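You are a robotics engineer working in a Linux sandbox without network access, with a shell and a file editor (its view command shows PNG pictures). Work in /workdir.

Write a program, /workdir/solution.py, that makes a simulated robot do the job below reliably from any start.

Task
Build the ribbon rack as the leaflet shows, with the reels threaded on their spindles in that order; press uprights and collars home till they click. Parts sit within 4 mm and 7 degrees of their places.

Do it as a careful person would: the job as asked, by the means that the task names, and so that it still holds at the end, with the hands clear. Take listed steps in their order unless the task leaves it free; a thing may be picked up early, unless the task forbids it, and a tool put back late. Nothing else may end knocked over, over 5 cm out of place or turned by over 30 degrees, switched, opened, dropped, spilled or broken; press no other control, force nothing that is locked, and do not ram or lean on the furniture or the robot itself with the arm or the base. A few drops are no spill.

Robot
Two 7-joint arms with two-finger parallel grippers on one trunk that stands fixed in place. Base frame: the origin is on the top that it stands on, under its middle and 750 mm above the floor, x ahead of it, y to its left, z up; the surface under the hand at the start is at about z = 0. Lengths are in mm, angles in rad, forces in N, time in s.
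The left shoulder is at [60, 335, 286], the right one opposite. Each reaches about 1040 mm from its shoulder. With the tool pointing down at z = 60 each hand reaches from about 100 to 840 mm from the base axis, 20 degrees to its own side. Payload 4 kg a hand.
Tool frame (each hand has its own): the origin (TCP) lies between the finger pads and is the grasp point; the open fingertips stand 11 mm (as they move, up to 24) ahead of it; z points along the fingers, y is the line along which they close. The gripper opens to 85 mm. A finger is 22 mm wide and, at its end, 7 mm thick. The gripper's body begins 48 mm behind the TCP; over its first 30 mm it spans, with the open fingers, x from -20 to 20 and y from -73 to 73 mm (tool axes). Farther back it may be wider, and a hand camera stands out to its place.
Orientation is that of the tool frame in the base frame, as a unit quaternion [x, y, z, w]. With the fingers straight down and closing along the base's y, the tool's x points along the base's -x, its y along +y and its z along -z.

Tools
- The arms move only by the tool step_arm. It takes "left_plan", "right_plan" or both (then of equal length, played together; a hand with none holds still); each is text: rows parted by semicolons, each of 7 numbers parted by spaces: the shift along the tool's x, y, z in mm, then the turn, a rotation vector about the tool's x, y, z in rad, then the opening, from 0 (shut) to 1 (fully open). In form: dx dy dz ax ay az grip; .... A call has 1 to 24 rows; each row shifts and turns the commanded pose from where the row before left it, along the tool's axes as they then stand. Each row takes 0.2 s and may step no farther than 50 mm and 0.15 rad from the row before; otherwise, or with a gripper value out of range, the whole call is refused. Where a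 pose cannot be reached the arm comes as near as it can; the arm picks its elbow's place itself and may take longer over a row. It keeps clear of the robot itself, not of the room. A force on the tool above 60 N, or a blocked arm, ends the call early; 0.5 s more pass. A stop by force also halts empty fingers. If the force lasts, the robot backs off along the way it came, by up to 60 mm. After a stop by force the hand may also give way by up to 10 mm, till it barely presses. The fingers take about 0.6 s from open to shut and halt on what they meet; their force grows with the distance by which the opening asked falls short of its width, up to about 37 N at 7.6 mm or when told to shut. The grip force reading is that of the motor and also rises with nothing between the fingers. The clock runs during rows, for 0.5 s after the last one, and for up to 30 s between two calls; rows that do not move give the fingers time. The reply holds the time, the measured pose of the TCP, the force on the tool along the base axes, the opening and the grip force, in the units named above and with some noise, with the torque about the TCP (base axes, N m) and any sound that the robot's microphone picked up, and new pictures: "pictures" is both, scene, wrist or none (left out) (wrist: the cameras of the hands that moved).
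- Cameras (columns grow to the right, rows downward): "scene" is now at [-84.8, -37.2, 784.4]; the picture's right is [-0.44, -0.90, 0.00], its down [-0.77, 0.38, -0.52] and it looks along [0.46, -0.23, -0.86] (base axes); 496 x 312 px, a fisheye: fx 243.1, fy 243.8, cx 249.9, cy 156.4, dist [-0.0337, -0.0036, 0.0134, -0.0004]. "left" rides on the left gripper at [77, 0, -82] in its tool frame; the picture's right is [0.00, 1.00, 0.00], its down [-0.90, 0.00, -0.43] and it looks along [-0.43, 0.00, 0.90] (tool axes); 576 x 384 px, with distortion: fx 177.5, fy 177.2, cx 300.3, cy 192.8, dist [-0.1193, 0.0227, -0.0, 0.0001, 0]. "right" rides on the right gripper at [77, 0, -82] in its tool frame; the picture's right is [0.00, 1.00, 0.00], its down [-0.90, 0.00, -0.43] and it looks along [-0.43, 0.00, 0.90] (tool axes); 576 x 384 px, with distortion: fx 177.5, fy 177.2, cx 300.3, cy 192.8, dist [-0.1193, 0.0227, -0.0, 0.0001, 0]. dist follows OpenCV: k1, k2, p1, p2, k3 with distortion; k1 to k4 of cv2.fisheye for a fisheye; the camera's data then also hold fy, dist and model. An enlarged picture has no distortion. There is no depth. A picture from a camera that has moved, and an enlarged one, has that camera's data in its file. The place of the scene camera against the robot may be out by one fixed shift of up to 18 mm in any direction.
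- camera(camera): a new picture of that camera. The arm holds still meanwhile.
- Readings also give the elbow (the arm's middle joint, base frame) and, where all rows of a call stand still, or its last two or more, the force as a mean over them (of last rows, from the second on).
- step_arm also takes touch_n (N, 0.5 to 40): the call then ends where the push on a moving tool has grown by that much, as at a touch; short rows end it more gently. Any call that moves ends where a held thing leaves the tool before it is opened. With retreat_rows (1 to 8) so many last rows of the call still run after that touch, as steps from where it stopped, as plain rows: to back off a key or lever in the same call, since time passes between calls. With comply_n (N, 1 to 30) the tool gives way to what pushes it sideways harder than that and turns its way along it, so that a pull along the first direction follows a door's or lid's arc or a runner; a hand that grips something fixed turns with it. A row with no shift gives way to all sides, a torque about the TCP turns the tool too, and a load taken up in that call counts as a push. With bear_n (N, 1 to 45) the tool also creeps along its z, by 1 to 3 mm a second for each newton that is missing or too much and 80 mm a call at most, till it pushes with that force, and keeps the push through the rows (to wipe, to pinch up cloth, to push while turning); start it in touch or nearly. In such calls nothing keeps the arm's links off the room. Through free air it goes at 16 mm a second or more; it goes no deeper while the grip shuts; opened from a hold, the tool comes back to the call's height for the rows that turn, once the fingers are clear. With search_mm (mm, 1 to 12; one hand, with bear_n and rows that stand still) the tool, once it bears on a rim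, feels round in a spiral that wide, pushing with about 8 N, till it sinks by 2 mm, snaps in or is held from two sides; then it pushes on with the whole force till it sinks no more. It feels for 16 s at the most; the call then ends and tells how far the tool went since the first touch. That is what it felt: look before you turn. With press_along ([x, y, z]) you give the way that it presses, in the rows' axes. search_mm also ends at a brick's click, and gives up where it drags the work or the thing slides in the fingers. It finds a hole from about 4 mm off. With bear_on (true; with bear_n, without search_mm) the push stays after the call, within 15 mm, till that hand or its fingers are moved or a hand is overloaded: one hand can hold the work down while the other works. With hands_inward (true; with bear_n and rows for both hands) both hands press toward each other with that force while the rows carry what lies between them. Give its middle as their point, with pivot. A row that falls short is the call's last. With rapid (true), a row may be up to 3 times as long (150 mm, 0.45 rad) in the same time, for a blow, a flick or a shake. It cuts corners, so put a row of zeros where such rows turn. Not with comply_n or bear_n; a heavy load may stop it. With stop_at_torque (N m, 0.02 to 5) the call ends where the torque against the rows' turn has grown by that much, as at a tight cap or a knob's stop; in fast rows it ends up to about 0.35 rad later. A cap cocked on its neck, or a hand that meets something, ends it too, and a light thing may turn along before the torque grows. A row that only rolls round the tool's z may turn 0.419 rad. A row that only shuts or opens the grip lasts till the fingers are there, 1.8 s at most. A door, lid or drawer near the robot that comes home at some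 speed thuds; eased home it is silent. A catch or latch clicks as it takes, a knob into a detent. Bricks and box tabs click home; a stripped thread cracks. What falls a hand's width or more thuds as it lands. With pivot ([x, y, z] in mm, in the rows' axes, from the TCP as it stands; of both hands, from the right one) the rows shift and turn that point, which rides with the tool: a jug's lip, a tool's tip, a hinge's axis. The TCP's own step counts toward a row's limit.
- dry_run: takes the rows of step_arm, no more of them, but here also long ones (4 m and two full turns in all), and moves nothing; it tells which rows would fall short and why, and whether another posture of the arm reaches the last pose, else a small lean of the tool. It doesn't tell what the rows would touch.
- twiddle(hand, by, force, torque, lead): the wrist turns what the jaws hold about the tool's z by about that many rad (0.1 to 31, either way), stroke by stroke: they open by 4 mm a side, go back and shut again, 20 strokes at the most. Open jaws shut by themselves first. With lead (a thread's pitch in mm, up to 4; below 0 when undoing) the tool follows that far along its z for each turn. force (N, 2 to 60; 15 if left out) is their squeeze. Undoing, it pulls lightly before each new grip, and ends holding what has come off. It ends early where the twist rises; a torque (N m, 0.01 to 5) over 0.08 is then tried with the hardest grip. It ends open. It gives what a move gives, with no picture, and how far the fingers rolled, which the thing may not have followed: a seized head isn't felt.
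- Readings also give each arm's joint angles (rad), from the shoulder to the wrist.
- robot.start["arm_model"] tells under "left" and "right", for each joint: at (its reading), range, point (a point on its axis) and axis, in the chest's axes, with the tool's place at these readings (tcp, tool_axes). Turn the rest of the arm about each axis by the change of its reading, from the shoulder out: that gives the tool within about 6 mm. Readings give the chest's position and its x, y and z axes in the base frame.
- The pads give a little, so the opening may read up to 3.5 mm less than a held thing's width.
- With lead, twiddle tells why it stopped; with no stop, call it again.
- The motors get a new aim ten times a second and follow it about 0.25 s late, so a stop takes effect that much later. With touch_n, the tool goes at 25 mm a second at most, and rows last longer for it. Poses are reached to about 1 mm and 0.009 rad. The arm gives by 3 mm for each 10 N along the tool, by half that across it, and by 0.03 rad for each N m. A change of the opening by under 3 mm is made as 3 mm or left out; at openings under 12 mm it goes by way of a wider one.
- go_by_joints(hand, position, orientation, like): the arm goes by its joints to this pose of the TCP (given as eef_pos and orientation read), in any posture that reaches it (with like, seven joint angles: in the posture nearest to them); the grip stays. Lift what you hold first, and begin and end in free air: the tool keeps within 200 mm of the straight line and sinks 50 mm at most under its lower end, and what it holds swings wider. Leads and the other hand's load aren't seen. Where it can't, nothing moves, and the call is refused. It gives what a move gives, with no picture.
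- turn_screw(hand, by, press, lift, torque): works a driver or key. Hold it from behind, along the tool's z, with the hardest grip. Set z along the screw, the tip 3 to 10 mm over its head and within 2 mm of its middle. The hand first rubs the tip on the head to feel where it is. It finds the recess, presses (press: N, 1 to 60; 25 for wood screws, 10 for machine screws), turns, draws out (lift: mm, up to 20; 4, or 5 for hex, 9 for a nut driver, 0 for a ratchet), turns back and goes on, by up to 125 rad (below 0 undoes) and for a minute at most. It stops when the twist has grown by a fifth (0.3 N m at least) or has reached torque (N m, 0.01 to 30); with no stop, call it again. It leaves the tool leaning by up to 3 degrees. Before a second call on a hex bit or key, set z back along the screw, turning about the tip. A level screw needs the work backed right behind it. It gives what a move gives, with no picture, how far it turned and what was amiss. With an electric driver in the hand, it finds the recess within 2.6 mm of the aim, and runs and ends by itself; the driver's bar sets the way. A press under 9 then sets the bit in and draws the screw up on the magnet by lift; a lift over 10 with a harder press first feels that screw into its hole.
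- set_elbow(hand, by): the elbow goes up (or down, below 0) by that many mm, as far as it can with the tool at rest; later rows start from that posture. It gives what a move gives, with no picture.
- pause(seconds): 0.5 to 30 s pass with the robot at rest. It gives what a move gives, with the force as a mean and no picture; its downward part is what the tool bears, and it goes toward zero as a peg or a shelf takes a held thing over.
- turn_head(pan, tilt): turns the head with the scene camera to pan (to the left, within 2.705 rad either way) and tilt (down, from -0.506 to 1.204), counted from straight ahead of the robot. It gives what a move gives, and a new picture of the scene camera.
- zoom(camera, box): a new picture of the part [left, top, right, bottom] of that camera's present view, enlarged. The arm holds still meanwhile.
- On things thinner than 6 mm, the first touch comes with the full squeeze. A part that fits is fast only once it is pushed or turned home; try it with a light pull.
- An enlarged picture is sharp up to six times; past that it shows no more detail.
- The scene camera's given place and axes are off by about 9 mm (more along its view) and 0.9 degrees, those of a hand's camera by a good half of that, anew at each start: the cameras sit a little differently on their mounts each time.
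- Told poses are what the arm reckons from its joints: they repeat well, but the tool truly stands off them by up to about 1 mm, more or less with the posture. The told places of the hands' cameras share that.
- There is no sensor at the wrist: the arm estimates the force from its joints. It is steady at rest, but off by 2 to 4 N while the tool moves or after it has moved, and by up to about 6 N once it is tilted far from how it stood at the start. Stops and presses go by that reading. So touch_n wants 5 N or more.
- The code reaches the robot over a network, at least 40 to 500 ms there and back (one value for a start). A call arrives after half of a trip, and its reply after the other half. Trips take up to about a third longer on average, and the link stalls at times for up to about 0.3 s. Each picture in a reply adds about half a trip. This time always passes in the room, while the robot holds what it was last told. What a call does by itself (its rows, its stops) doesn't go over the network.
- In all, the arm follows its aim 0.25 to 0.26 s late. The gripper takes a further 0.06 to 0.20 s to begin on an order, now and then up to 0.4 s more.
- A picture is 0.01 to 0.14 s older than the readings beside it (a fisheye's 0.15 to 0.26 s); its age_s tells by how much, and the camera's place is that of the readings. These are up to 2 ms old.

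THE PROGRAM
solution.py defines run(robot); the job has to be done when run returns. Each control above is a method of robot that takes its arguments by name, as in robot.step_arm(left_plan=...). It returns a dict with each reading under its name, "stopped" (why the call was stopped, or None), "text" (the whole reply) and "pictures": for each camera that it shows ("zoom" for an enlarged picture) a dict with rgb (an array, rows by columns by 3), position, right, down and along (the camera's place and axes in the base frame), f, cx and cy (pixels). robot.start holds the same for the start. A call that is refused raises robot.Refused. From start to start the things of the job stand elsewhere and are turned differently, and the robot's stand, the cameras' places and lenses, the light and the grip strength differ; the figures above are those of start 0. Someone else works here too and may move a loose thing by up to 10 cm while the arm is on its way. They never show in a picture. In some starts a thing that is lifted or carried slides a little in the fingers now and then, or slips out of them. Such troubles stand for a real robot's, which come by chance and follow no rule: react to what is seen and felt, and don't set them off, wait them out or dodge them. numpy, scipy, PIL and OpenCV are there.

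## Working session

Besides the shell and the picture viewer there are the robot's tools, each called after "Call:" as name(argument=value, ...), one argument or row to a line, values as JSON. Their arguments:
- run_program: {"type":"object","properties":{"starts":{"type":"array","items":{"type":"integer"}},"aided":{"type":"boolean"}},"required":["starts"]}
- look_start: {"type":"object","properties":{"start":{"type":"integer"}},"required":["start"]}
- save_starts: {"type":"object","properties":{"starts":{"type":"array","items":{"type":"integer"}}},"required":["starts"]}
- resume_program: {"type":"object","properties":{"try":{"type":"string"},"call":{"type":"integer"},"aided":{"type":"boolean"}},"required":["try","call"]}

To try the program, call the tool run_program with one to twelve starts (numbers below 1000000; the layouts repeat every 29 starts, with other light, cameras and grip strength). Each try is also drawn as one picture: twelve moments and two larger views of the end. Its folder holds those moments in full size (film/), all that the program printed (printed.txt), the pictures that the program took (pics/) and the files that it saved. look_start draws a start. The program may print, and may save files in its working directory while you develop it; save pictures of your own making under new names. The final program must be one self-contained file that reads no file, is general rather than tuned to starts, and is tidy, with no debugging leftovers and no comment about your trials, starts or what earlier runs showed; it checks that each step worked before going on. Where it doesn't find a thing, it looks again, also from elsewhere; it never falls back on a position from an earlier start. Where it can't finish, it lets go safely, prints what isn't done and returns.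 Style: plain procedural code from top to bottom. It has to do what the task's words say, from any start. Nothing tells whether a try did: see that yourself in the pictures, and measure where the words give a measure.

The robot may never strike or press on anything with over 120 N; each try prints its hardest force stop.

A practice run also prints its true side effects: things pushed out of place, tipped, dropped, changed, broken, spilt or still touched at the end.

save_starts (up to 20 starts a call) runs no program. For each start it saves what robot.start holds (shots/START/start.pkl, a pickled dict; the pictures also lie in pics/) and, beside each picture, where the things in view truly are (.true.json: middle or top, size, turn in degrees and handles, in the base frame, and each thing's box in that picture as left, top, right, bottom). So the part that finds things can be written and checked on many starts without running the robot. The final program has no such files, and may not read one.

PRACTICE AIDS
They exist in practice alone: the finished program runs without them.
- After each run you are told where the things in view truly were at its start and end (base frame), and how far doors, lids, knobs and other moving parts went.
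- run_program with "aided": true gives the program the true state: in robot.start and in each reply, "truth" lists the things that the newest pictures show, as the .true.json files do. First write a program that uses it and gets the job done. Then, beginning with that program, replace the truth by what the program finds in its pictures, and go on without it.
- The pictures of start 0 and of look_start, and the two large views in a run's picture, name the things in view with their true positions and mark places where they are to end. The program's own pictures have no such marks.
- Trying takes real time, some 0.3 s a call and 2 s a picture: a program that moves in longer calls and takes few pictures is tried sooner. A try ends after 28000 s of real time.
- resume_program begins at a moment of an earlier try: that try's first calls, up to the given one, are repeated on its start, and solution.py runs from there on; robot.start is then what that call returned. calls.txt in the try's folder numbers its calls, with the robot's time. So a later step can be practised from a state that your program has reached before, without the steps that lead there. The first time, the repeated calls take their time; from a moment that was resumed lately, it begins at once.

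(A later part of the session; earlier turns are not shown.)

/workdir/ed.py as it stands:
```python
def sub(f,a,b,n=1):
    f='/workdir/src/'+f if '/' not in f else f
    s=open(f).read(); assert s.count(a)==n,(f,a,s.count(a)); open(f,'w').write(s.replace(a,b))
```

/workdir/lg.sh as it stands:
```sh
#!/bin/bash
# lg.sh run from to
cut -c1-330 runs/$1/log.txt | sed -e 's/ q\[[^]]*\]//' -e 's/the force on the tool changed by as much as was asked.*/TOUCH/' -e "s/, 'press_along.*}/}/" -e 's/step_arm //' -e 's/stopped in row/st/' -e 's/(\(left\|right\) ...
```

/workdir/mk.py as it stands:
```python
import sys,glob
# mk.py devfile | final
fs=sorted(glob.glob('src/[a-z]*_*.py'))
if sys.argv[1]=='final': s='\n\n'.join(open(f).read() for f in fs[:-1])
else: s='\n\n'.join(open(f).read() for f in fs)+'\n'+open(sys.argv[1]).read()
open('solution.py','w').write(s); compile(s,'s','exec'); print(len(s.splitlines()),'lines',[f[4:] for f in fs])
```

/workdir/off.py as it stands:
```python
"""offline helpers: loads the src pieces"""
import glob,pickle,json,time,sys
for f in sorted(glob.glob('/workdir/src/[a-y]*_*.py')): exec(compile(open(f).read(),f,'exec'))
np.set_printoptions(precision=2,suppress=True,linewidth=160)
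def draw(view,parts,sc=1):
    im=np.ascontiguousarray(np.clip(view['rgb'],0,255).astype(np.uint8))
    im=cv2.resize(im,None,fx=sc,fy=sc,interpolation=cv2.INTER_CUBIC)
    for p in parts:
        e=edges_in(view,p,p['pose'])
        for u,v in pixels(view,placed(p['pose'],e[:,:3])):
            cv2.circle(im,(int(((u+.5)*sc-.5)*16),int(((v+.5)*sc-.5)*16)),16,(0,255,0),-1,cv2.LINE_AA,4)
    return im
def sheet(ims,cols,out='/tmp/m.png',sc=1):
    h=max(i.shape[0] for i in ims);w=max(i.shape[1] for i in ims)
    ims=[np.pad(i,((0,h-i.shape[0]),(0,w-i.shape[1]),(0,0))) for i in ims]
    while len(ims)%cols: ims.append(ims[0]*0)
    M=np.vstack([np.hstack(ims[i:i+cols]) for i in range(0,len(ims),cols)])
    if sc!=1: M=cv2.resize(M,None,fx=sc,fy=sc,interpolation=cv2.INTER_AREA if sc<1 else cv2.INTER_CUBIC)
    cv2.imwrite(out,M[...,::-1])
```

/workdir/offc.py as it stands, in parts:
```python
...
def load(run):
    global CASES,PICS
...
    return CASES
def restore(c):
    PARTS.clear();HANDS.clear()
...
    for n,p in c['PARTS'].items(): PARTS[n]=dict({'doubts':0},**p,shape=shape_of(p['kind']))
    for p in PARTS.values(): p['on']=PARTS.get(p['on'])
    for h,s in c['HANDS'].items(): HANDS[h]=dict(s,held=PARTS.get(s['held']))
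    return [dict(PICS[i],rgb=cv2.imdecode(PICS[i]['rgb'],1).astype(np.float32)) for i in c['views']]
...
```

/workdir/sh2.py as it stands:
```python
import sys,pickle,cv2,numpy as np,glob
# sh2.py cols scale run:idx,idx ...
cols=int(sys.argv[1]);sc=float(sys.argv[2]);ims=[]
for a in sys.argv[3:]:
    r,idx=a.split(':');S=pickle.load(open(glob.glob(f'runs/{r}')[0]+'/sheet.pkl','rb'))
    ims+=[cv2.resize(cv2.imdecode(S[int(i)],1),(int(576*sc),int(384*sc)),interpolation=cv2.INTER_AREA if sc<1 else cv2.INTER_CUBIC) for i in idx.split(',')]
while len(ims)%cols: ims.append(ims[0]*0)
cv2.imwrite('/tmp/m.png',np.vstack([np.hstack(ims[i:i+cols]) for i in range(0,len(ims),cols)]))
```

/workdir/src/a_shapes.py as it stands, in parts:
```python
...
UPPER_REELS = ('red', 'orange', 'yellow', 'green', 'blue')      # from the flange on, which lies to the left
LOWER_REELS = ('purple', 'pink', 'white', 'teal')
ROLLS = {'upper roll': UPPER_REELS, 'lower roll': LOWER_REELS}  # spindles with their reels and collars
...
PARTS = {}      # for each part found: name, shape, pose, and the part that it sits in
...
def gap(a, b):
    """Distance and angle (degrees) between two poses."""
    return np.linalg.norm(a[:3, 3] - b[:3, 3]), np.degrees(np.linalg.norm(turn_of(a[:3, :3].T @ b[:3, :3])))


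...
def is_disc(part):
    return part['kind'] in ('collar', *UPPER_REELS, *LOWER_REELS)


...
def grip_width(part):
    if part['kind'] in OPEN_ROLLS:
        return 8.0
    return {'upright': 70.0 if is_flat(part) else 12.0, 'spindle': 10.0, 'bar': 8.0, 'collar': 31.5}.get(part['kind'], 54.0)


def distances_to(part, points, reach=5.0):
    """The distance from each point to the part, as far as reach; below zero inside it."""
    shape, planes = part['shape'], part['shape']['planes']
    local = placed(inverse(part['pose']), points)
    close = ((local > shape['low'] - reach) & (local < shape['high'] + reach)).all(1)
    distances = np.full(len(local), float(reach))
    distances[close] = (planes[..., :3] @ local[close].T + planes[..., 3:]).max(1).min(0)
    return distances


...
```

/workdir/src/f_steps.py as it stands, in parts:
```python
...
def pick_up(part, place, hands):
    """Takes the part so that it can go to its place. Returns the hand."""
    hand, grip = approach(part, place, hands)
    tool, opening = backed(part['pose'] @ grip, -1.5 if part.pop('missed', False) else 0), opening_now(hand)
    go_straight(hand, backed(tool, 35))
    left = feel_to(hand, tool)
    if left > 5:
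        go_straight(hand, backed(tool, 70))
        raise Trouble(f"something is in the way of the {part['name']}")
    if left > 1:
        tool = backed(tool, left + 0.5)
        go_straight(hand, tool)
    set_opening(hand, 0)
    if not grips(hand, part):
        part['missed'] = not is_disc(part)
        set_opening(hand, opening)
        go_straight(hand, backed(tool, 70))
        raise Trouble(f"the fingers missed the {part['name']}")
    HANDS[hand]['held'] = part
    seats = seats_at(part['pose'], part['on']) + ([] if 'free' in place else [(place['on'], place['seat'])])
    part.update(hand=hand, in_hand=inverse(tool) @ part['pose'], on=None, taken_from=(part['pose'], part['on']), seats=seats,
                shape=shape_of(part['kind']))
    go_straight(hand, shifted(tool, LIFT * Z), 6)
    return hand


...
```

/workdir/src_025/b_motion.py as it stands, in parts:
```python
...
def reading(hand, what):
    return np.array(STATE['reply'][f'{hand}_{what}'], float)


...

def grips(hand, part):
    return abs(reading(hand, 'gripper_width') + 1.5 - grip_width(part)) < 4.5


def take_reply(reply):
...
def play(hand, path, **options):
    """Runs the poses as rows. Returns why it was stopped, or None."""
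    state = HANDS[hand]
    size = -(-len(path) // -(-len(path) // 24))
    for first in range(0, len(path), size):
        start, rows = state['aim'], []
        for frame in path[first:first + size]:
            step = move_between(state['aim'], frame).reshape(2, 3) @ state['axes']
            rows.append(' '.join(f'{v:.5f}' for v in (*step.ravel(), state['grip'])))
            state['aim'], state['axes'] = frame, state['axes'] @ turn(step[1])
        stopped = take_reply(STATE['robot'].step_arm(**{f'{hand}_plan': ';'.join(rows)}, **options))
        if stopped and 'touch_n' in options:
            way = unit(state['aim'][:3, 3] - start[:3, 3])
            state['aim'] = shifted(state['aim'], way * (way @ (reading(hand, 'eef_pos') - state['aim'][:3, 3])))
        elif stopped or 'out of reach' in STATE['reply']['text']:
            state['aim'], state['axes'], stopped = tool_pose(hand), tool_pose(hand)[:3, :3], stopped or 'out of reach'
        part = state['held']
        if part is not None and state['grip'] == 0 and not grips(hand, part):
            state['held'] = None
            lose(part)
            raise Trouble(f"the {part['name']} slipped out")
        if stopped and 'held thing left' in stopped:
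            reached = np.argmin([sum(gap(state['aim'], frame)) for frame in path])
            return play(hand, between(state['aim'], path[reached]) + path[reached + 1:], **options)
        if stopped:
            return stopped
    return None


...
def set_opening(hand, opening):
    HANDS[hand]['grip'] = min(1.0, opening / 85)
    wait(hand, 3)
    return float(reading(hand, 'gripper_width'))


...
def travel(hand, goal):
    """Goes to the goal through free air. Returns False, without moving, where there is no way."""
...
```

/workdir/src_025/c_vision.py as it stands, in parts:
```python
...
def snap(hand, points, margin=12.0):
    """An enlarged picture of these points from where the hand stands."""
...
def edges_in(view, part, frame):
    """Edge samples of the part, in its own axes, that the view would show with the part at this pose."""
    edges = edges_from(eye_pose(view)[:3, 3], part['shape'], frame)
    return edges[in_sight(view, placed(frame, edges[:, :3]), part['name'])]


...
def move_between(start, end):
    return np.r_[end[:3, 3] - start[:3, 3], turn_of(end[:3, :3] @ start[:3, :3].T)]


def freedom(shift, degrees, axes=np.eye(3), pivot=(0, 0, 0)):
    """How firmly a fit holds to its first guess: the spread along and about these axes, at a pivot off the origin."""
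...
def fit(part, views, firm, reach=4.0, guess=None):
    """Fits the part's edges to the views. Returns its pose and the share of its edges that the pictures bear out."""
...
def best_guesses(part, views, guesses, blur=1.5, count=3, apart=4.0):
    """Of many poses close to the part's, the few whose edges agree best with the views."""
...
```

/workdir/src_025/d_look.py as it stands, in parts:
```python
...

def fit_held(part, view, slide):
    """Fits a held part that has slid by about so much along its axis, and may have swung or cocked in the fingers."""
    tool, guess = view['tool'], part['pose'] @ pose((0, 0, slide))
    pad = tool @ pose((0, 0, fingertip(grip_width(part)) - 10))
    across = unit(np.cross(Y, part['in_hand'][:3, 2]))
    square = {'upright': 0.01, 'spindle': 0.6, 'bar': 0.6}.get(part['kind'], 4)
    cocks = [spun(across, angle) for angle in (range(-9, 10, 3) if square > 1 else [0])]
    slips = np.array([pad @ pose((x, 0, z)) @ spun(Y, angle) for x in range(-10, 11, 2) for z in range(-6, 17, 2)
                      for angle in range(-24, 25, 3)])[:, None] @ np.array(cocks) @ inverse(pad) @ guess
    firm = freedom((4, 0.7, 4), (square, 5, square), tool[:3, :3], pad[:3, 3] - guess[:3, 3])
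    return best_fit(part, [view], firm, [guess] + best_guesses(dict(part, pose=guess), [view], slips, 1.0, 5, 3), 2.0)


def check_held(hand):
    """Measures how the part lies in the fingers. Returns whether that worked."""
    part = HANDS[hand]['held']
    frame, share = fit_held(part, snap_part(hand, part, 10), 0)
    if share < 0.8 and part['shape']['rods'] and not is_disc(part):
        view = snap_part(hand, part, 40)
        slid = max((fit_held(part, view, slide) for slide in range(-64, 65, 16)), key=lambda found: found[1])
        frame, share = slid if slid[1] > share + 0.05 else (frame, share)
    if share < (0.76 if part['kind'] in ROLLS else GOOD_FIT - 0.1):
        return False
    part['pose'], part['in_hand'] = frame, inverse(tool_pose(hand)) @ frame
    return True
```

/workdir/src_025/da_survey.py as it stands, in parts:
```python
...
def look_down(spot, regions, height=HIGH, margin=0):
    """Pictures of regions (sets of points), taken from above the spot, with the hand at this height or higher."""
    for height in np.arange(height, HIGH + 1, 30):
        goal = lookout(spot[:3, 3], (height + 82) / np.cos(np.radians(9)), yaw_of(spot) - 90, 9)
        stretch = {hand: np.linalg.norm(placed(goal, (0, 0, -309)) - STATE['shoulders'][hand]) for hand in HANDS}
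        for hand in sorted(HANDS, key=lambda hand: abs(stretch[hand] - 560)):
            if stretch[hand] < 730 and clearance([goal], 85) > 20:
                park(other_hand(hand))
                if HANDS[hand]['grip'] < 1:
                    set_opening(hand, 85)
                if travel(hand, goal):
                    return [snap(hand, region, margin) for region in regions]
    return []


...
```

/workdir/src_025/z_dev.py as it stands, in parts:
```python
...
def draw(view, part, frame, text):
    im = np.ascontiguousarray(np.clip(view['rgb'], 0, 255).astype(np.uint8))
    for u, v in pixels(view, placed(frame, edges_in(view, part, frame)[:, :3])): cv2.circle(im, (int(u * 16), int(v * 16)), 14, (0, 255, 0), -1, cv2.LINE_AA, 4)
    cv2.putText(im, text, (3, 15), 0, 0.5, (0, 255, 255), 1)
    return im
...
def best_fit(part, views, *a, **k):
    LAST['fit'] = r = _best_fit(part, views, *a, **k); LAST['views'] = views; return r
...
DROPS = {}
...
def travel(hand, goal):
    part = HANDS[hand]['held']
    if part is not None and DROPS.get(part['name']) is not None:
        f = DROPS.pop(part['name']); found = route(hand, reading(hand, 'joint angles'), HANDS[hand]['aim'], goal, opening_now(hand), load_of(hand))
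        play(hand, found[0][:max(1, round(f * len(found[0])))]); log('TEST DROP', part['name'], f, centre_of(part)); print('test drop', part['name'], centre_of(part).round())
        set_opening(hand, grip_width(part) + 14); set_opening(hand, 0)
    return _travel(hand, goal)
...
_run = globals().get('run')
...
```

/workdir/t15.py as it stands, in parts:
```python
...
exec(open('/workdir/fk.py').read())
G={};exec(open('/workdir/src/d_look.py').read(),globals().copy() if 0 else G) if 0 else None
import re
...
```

```bash
cd /workdir; ./lg.sh 026_start34 470 503 | cut -c1-170; grep -h "TROUBLE" runs/022_start13/log.txt runs/022_start5/log.txt | grep -v "no way"
```

```text
  470 right 3r  t879.9 p[478.8, -275.4, 224.2] e[-0.8 -0.2  0.6] F[-1.2, 0.0, 0.2] w12.4 
  471 right 2r  t881.0 p[478.9, -276.6, 191.1] e[-0.4 -0.6  0. ] F[-1.6, 0.5, 0.9] w12.4 
  472 right 10r {'touch_n': 6.0} t883.8 p[478.4, -276.0, 166.9] e[-0.9  0.   3.8] F[-1.5, -0.6, 2.2] w12.4 st 10 : TOUCH
  473 right 3r  t885.1 p[479.0, -275.8, 167.0] e[-0.3  0.2  4.1] F[-2.2, -1.1, 9.4] w12.4 
  474 right 3r  t886.3 p[480.0, -275.4, 166.6] e[0.7 0.6 7.7] F[-3.0, -1.3, 17.1] w12.4 
  475 right 3r  t887.6 p[480.5, -275.3, 165.6] e[ 1.2  0.7 10.7] F[-3.4, -0.7, 23.9] w12.4 heard: snap
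  476 right 2r  t888.7 p[478.9, -276.3, 165.9] e[-0.4 -0.3  0.3] F[-0.7, -0.1, 2.9] w12.4 
  477 right 2r  t889.7 p[478.3, -276.1, 196.1] e[-1.  -0.1  0. ] F[-2.3, -0.4, -0.9] w12.4 
[477 t889.7] grip case 133 lower roll left pitch 48 z 66 cpu 12.9
  478 right 12r  t906.0 p[438.3, -560.8, 345.1] e[-1.7 -0.8  0.1] F[-1.9, 1.7, 0.3] w12.4 
  479 right 1r  t906.8 p[440.4, -559.0, 344.9] e[ 0.4  1.  -0.1] F[-1.2, -1.4, 0.9] w12.4 
  480 go_by_joints right 1r  t907.8 p[440.4, -560.4, 344.7] e[ 0.4 -0.4 -0.3] F[-2.0, -0.5, -0.1] w12.4 
  481 left 3r  t909.3 p[439.7, 559.8, 344.8] e[-0.3 -0.2 -0.2] F[-2.0, -1.1, -0.4] w66.0 
  482 left 20r  t913.9 p[444.8, -0.4, 342.5] e[-1.8 -1.  -2.5] F[-0.4, 1.1, -0.8] w65.6 
  483 left 20r  t918.6 p[446.4, -222.7, 118.2] e[-2.8  0.5 -3.3] F[-1.4, 1.9, 1.0] w66.0 
  484 left 1r  t919.5 p[448.2, -222.2, 121.7] e[-1.   1.   0.2] F[-1.0, 1.9, -1.1] w65.6 
[485 t919.5] fit 116 k134 c485 rest tray 0.97 d[ 0.6  0.  -0.2] r[0.  0.  0.3] at [ 539.9 -309.7   -0.4]
[485 t919.5] fit 117 k135 c485 rest lower roll 0.96 d[-0.1  0.5 -0. ] r[-0.5  0.  -0. ] at [ 480.2 -275.7    8.5]
  486 left 2r  t920.9 p[462.3, -244.7, 97.8] e[-0.2  0.2  0.1] F[-2.1, 3.1, 1.2] w66.0 
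  487 left 12r {'touch_n': 6.0} t924.0 p[475.4, -267.1, 74.3] e[-0.2  0.5 -0.1] F[-1.4, 2.3, 0.0] w66.0 
  488 left 3r  t925.4 p[475.1, -266.9, 74.1] e[-0.5  0.7 -0.3] F[-1.2, 1.3, -0.6] w53.6 
  489 left 6r  t927.3 p[474.7, -266.2, 104.6] e[-0.9  1.4  0.2] F[-0.8, 1.7, -2.2] w53.6 
  490 left 19r  t932.1 p[513.2, -169.7, 204.9] e[-0.5  0.7  0.3] F[-0.7, -0.7, -1.1] w53.6 
  491 left 19r  t936.5 p[557.8, -57.8, 129.0] e[ 0.1  0.5 -0.6] F[1.2, -1.5, 0.2] w53.6 
[493 t936.5] fit 118 k136 c493 held lower roll 0.47 d[ 2.  60.6  6.1] r[-21.8  -4.2  12.6] at [559.5 -63.5 129.1]
[494 t936.5] fit 119 k137 c494 rest rack 0.00 d[0. 0. 0.] r[0. 0. 0.] at [524.5 -53.    0.1]
[494 t936.5] TROUBLE the rack is not where it was
  495 left 14r  t945.8 p[549.6, 130.0, 74.6] e[0.5 1.3 0.1] F[-1.1, -0.8, 0.4] w53.6 
  496 left 1r  t946.6 p[549.7, 127.8, 75.3] e[ 0.6 -0.9  0.8] F[-1.1, 0.3, -0.2] w53.6 
[498 t946.6] fit 120 k138 c498 held lower roll 0.37 d[ 3.7 56.1 -9.3] r[-24.3  -1.6  -2. ] at [552.  165.9  57.6]
  499 left 2r  t950.1 p[550.1, 175.3, 81.9] e[ 0.  -0.7  0.6] F[0.7, 0.0, -1.5] w53.6 
  500 left 12r {'touch_n': 6.0} t953.2 p[550.1, 175.1, 49.3] e[ 0.  -0.9  1.6] F[-0.7, 0.8, 0.0] w53.6 
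  501 left 3r  t954.7 p[550.1, 175.2, 49.5] e[ 0.  -0.8  1.8] F[-0.6, 0.6, 1.1] w59.6 
  502 left 4r  t956.3 p[558.1, 222.8, 101.4] e[ 0.  -0.1  2.3] F[0.0, -0.8, -0.6] w59.6 
  503 left 6r  t958.2 p[557.6, 221.7, 202.4] e[-0.5 -1.2  2.4] F[0.0, 0.4, -1.9] w59.6 
[180 t344.1] TROUBLE the red slipped out
[121 t264.4] TROUBLE the upright 2 slipped out
[386 t782.4] TROUBLE the purple slipped out
[420 t856.0] TROUBLE the purple slipped out
[584 t1222.0] TROUBLE the bar is not where it was
```

```bash
cd /workdir; python3 sh2.py 2 0.9 026_start34:118,119 | tail -1
```

```text
(no output)
```

View /tmp/m.png

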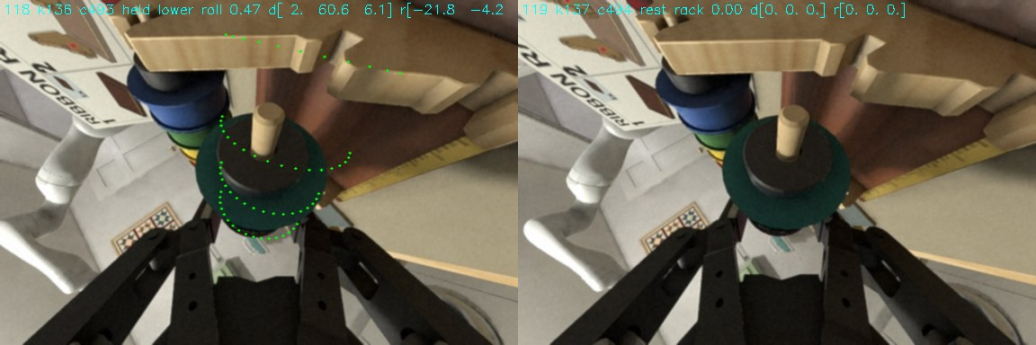

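```bash
cd /workdir; cat offc.py; cat > t31.py <<'EOF'
exec(open('offc.py').read())
import sys
for spec in sys.argv[1:]:
    run,k=spec.split(':'); C,P=load(run); c=C[int(k)]; views=restore(c,P); part=PARTS[c['name']]
    for slide in range(-64,65,16):
        f,s=fit_held(part,views[0],slide); m=move_between(part['pose'],f)
        print(slide,round(s,2),len(edges_in(views[0],part,f)),m[:3].round(1),np.degrees(m[3:]).round(1))
EOF
python3 t31.py 026_start34:136
```

```text
exec(open('/workdir/off.py').read())
def load(run):
    global CASES,PICS
    CASES,PICS=pickle.load(open(sorted(glob.glob(f'/workdir/runs/{run}*'))[0]+'/cases.pkl','rb'))
    return CASES
def restore(c):
    PARTS.clear();HANDS.clear()
    STATE.update(arms=c['arms'],shoulders=c['shoulders'],chest=c['chest'],reply=c['reply'],clicks=0,failed=[],takes=[])
    for n,p in c['PARTS'].items(): PARTS[n]=dict({'doubts':0},**p,shape=shape_of(p['kind']))
    for p in PARTS.values(): p['on']=PARTS.get(p['on'])
    for h,s in c['HANDS'].items(): HANDS[h]=dict(s,held=PARTS.get(s['held']))
    return [dict(PICS[i],rgb=cv2.imdecode(PICS[i]['rgb'],1).astype(np.float32)) for i in c['views']]
def cases(tag): return [c for c in CASES if c['tag']==tag]Traceback (most recent call last):
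  File "/workdir/t31.py", line 4, in <module>
    run,k=spec.split(':'); C,P=load(run); c=C[int(k)]; views=restore(c,P); part=PARTS[c['name']]
                           ^^^
ValueError: too many values to unpack (expected 2)
```

```bash
cd /workdir; sed -i 's/C,P=load(run)/C=load(run)/; s/restore(c,P)/restore(c)/' t31.py; python3 t31.py 026_start34:136; cat off.py | head -20; grep -h "grip case.*roll" runs/02{2,4,6}_start*/log.txt | sed 's/.*case [0-9]* //; s/ z .*//' | sort | uniq -c
```

```text
-64 0.43 106 [  6.6 -64.6  -1.9] [0.5 0.1 0.5]
-48 0.44 144 [-30.5 -50.9 -21.8] [ 12.3   1.6 -19.8]
-32 0.5 86 [-11.5 -24.1 -16.9] [10.4  0.7 -8.5]
-16 0.73 151 [-4.1 -7.7 -3.1] [-0.5  0.  -0.1]
0 0.79 113 [-23.8  -3.4 -19.4] [ 7.2  0.8 -9.5]
16 0.86 143 [-0.2  1.4  0.6] [-1.5  0.   1.1]
32 0.65 62 [-0.7 32.1  1.3] [-0.3 -0.7  1.2]
48 0.69 41 [-4.  48.1  3. ] [-8.  -1.1 -3.6]
64 0.53 62 [ 1.3 59.9  6.4] [-15.7  -1.7  18.8]
"""offline helpers: loads the src pieces"""
import glob,pickle,json,time,sys
for f in sorted(glob.glob('/workdir/src/[a-y]*_*.py')): exec(compile(open(f).read(),f,'exec'))
np.set_printoptions(precision=2,suppress=True,linewidth=160)
def draw(view,parts,sc=1):
    im=np.ascontiguousarray(np.clip(view['rgb'],0,255).astype(np.uint8))
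    im=cv2.resize(im,None,fx=sc,fy=sc,interpolation=cv2.INTER_CUBIC)
    for p in parts:
        e=edges_in(view,p,p['pose'])
        for u,v in pixels(view,placed(p['pose'],e[:,:3])):
            cv2.circle(im,(int(((u+.5)*sc-.5)*16),int(((v+.5)*sc-.5)*16)),16,(0,255,0),-1,cv2.LINE_AA,4)
    return im
def sheet(ims,cols,out='/tmp/m.png',sc=1):
    h=max(i.shape[0] for i in ims);w=max(i.shape[1] for i in ims)
    ims=[np.pad(i,((0,h-i.shape[0]),(0,w-i.shape[1]),(0,0))) for i in ims]
    while len(ims)%cols: ims.append(ims[0]*0)
    M=np.vstack([np.hstack(ims[i:i+cols]) for i in range(0,len(ims),cols)])
    if sc!=1: M=cv2.resize(M,None,fx=sc,fy=sc,interpolation=cv2.INTER_AREA if sc<1 else cv2.INTER_CUBIC)
    cv2.imwrite(out,M[...,::-1])
      6 lower roll left pitch 48
     12 lower roll left pitch 60
      7 lower roll left pitch 72
      1 lower roll right pitch 110
      4 lower roll right pitch 72
      2 lower roll right pitch 85
     33 upper roll right pitch 72
```

```bash
cd /workdir; cat > /tmp/p.py <<'EOF'
exec(open('/tmp/e3.py').read())
sub('d_look.py','''    return best_fit(part, [view], firm, [guess] + best_guesses(dict(part, pose=guess), [view], slips, 1.0, 5, 3), 2.0)
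''','''    guesses = [guess] + best_guesses(dict(part, pose=guess), [view], slips, 1.0, 5, 3)
    usual, fits = len(edges_in(view, part, part['pose'])), [fit(part, [view], firm, 2.0, each) for each in guesses]
    return max(((frame, share * min(1, len(edges_in(view, part, frame)) / (0.9 * usual + 1)) ** 0.4) for frame, share in fits),
               key=lambda found: found[1])
''')
sub('b_motion.py','''def grips(hand, part):
    return abs(reading(hand, 'gripper_width') + 1.5 - grip_width(part)) < 4.5
''','''def grips(hand, part):
    width = reading(hand, 'gripper_width')
    return abs(width + 1.5 - grip_width(part)) < 4.5 and width > squeeze_for(part) + 1.5
''')
sub('b_motion.py','''state['grip'] == 0 and not grips''','''85 * state['grip'] < grip_width(part) and not grips''')
sub('a_shapes.py','''def distances_to(''','''def squeeze_for(part):
    """The opening to ask for in holding the part. A roll is held gently, and so that no finger can get between its reels."""
    return grip_width(part) - 4 if part['kind'] in ROLLS else 0.0


def distances_to(''')
sub('f_steps.py','''    set_opening(hand, 0)
    if not grips(hand, part):''','''    set_opening(hand, squeeze_for(part))
    if not grips(hand, part):''')
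sub('z_dev.py','''set_opening(hand, grip_width(part) + 14); set_opening(hand, 0)''','''set_opening(hand, grip_width(part) + 14); set_opening(hand, squeeze_for(part))''')
EOF
python3 /tmp/p.py; cat > t32.py <<'EOF'
exec(open('offc.py').read())
import sys,re
new=fit_held
s=open('src_026/d_look.py').read(); exec(s[s.index('def fit_held'):s.index('def check_held')]); old=fit_held
n=0
for run in sorted(glob.glob('runs/'+sys.argv[1]+'_start*')):
    C=load(run[5:])
    for k,c in enumerate(C):
        if c['tag']!='held' or is_disc({'kind':c['PARTS'][c['name']]['kind']}): continue
        views=restore(c); part=PARTS[c['name']]; a=old(part,views[0],0); b=new(part,views[0],0); n+=1
        if gap(a[0],b[0])[0]>1 or abs(a[1]-b[1])>0.03 or b[1]<0.8: print(run[5:],k,c['name'],round(a[1],2),move_between(part['pose'],a[0])[:3].round(1),round(b[1],2),move_between(part['pose'],b[0])[:3].round(1))
print(n)
EOF
(python3 t32.py 024 > /tmp/a.txt &  python3 t32.py 026 > /tmp/b.txt; wait); cat /tmp/a.txt /tmp/b.txt; grep -h -A8 "grip case.*roll" runs/02{2,4,6}_start*/log.txt | grep -o " w5[0-9.]*" | sort | uniq -c | tr '\n' ' '
```

```text
024_start20 45 upright 2 0.79 [ 0.1 -0.5  0.4] 0.79 [ 0.1 -0.5  0.4]
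024_start21 64 spindle 1 0.9 [-1.2  1.9 -0.4] 0.9 [ 0.3  0.5 -0.1]
024_start22 59 spindle 1 0.79 [-1.6  1.4 -0.3] 0.79 [-1.6  1.4 -0.3]
024_start25 45 upright 2 0.78 [-0.3 -0.6  0.1] 0.78 [-0.3 -0.6  0.1]
024_start30 39 upright 1 0.78 [ 1.  -0.4 -0.1] 0.78 [ 1.  -0.4 -0.1]
024_start37 48 upright 1 0.78 [-0.1 -1.  -2.3] 0.78 [-0.1 -1.  -2.3]
024_start37 84 upright 1 0.76 [-0.1 -0.4 -0.5] 0.76 [-0.1 -0.4 -0.5]
024_start37 90 upright 2 0.79 [-0.4  0.4 -5.2] 0.79 [-0.4  0.4 -5.2]
024_start37 97 spindle 2 0.92 [-0.2  0.4 -0.6] 0.91 [ 1.1 -1.1 -0.3]
104
026_start34 136 lower roll 0.79 [-23.8  -3.4 -19.4] 0.79 [-23.8  -3.4 -19.4]
026_start34 138 lower roll 0.51 [ 0.3 -0.4  1.9] 0.51 [ 0.3 -0.4  1.9]
026_start36 135 bar 0.72 [0.6 0.  0.1] 0.72 [0.6 0.  0.1]
026_start41 50 upright 1 0.79 [ 0.  -0.  -0.2] 0.79 [ 0.  -0.  -0.2]
026_start45 50 upright 1 0.77 [ 0.4 -0.5  0.6] 0.77 [ 0.4 -0.5  0.6]
026_start45 176 bar 0.85 [-10.    0.3 -29.8] 0.82 [-10.    0.3 -29.8]
026_start47 60 upright 1 0.79 [ -0.   -0.  -22.4] 0.79 [ -0.   -0.  -22.4]
026_start47 64 upright 1 0.79 [ 0.2 -1.6  2.4] 0.79 [ 0.2 -1.6  2.4]
026_start66 108 spindle 1 0.76 [-2.6  9.1 -1.8] 0.76 [-2.6  9.1 -1.8]
026_start66 110 spindle 1 0.79 [ 0.  -0.2 -0. ] 0.79 [ 0.  -0.2 -0. ]
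115
      2  w51.9       2  w52.7       3  w52.8       1  w53.0       3  w53.1       4  w53.2       3  w53.3       2  w53.4      16  w53.5      24  w53.6       4  w53.8       4  w54.0 
```

```bash
cd /workdir; sed -i "s/return grip_width(part) - 4 if part\['kind'\] in ROLLS/return grip_width(part) - 4.5 if part['kind'] in ROLLS/" src/a_shapes.py; cat > t31.py <<'EOF'
exec(open('offc.py').read())
import sys
ims=[]
for spec in sys.argv[1:]:
    run,k=spec.split(':'); C=load(run); c=C[int(k)]; views=restore(c); part=PARTS[c['name']]
    print(spec, views[0]['rgb'].shape, views[0]['f'], len(edges_in(views[0],part,part['pose'])), fit(part,views,freedom(4,4),2.0)[1])
    r=[]
    for slide in range(-32,33,16):
        f,s=fit_held(part,views[0],slide); m=move_between(part['pose'],f); r.append((s,f))
        print(slide,round(s,2),len(edges_in(views[0],part,f)),m[:3].round(1),np.degrees(m[3:]).round(1))
    for f in (part['pose'],r[2][1],max(r,key=lambda x:x[0])[1]): ims.append(draw(views[0],[dict(part,pose=f)],2)[170:620,370:830])
sheet(ims,3,sc=0.8)
EOF
grep -h "held lower roll 0.[34]" runs/022_start{13,5}/log.txt | cut -c1-60; python3 t31.py 026_start34:136 $(for r in 13 5; do grep -h "held lower roll 0.[34]" runs/022_start$r/log.txt | sed "s/.* k\([0-9]*\) .*/022_start$r:\1/"; done)
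```

```text
[501 t964.5] fit 134 k157 c501 held lower roll 0.35 d[ 6.8 6
[558 t1155.6] fit 160 k188 c558 held lower roll 0.49 d[ 2.  
026_start34:136 (384, 576, 3) 158.1 110 0.6468589273166205
-32 0.47 86 [-11.5 -24.1 -16.9] [10.4  0.7 -8.5]
-16 0.73 151 [-4.1 -7.7 -3.1] [-0.5  0.  -0.1]
0 0.79 113 [-23.8  -3.4 -19.4] [ 7.2  0.8 -9.5]
16 0.86 143 [-0.2  1.4  0.6] [-1.5  0.   1.1]
32 0.6 99 [-7.  28.1 -4. ] [-15.   -2.4  19. ]
022_start13:157 (384, 576, 3) 154.0 107 0.4805323880450582
-32 0.26 159 [  1.9 -26.2 -10.7] [3.3 0.3 4.9]
-16 0.86 107 [-1.1 -1.3  2.4] [-3.1 -1.4  0.1]
0 0.95 107 [-1.1 -0.8 -0.7] [-1.8 -2.  -0. ]
16 0.84 108 [-1.9 -0.1 -0.1] [-2.3 -0.8 -0.7]
32 0.33 25 [-4.7 32.9 -3.2] [ 1.5  0.  -1.5]
022_start5:188 (384, 576, 3) 158.8 114 0.5359792742774775
-32 0.33 83 [ -4.6 -26.3  -8.5] [ 6.5  0.7 -6. ]
-16 0.69 145 [-4.3 -6.9 -4. ] [ 0.1 -0.1 -0.5]
0 0.68 124 [-10.6  -6.1  -8.5] [ 2.1 -0.2 -3.1]
16 0.83 139 [-4.7 -2.1 -4.2] [ 0.  -0.3 -0.9]
32 0.53 104 [-7.3 28.7 -4.5] [-14.7  -3.   17.8]
```

View /tmp/m.png

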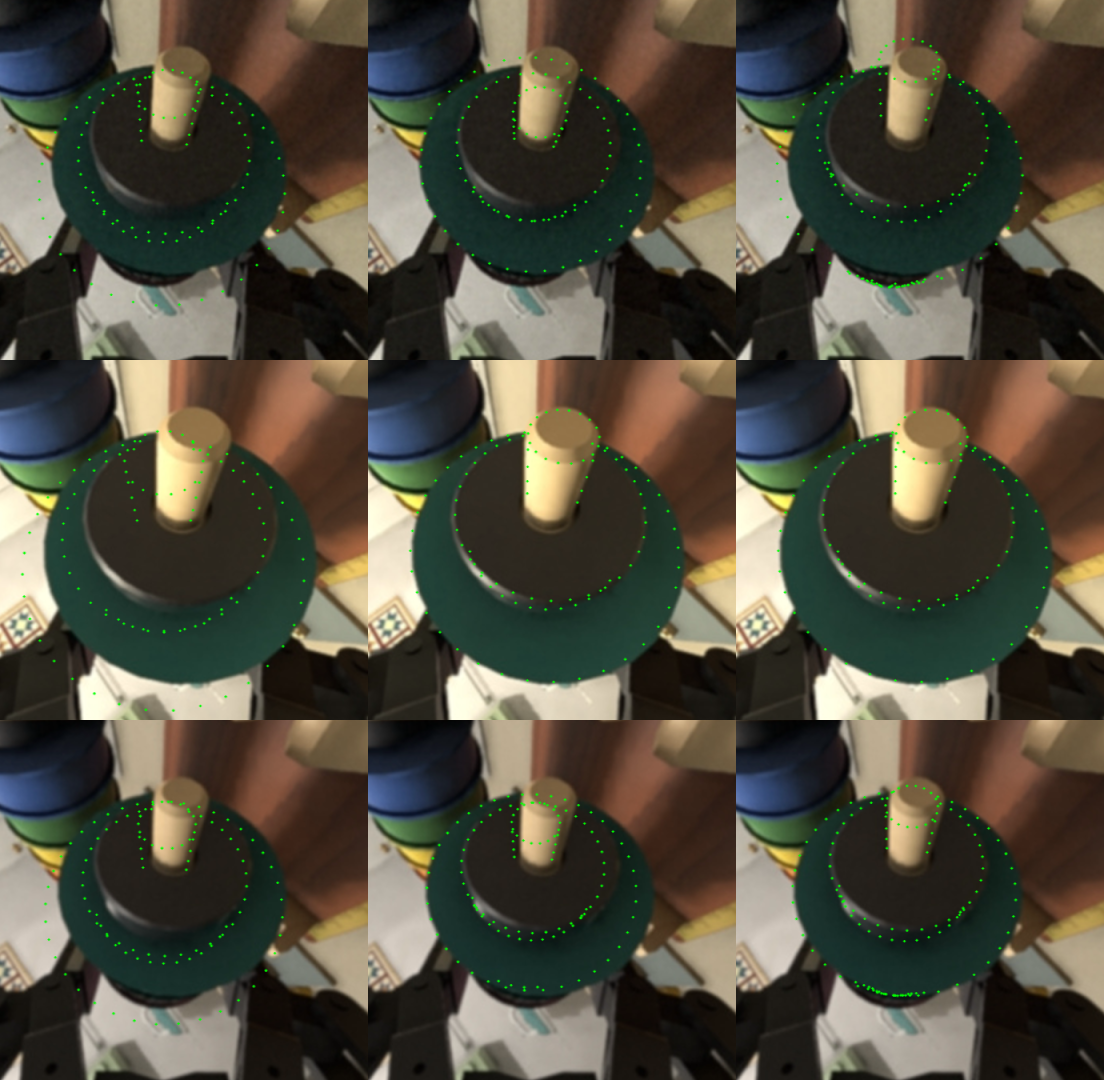

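```bash
cd /workdir; cat > /tmp/p.py <<'EOF'
exec(open('/tmp/e3.py').read())
sub('da_survey.py','''                if travel(hand, goal):
                    return [snap(hand, region, margin) for region in regions]
''','''                with suppress(Trouble):
                    if travel(hand, goal):
                        return [snap(hand, region, margin) for region in regions]
''')
EOF
python3 /tmp/p.py; cat > devdrop.py <<'EOF'
def dev(robot):
    rng = np.random.default_rng(int(abs(robot.start['left_eef_pos'][0]) * 10) + SEED)
    for name, p in CHANCE.items():
        f = rng.choice([rng.uniform(0.1, 0.4), rng.uniform(0.1, 1.0)])
        if rng.uniform() < p: DROPS[name] = f
    _run(robot)
SEED = 1
CHANCE = {'upright 1': 0.25, 'upright 2': 0.25, 'upper roll': 0.4, 'lower roll': 0.4, 'bar': 0.3, 'spindle 1': 0.3, 'spindle 2': 0.3, 'collar 1': 0.3, 'collar 2': 0.3, **{c: 0.13 for c in UPPER_REELS + LOWER_REELS}}
EOF
python3 mk.py devdrop.py; rm -rf src_027; cp -r src src_027
```

```text
2357 lines ['a_shapes.py', 'b_motion.py', 'c_vision.py', 'd_look.py', 'da_survey.py', 'db_search.py', 'e_handle.py', 'f_steps.py', 'g_main.py', 'z_dev.py']
```

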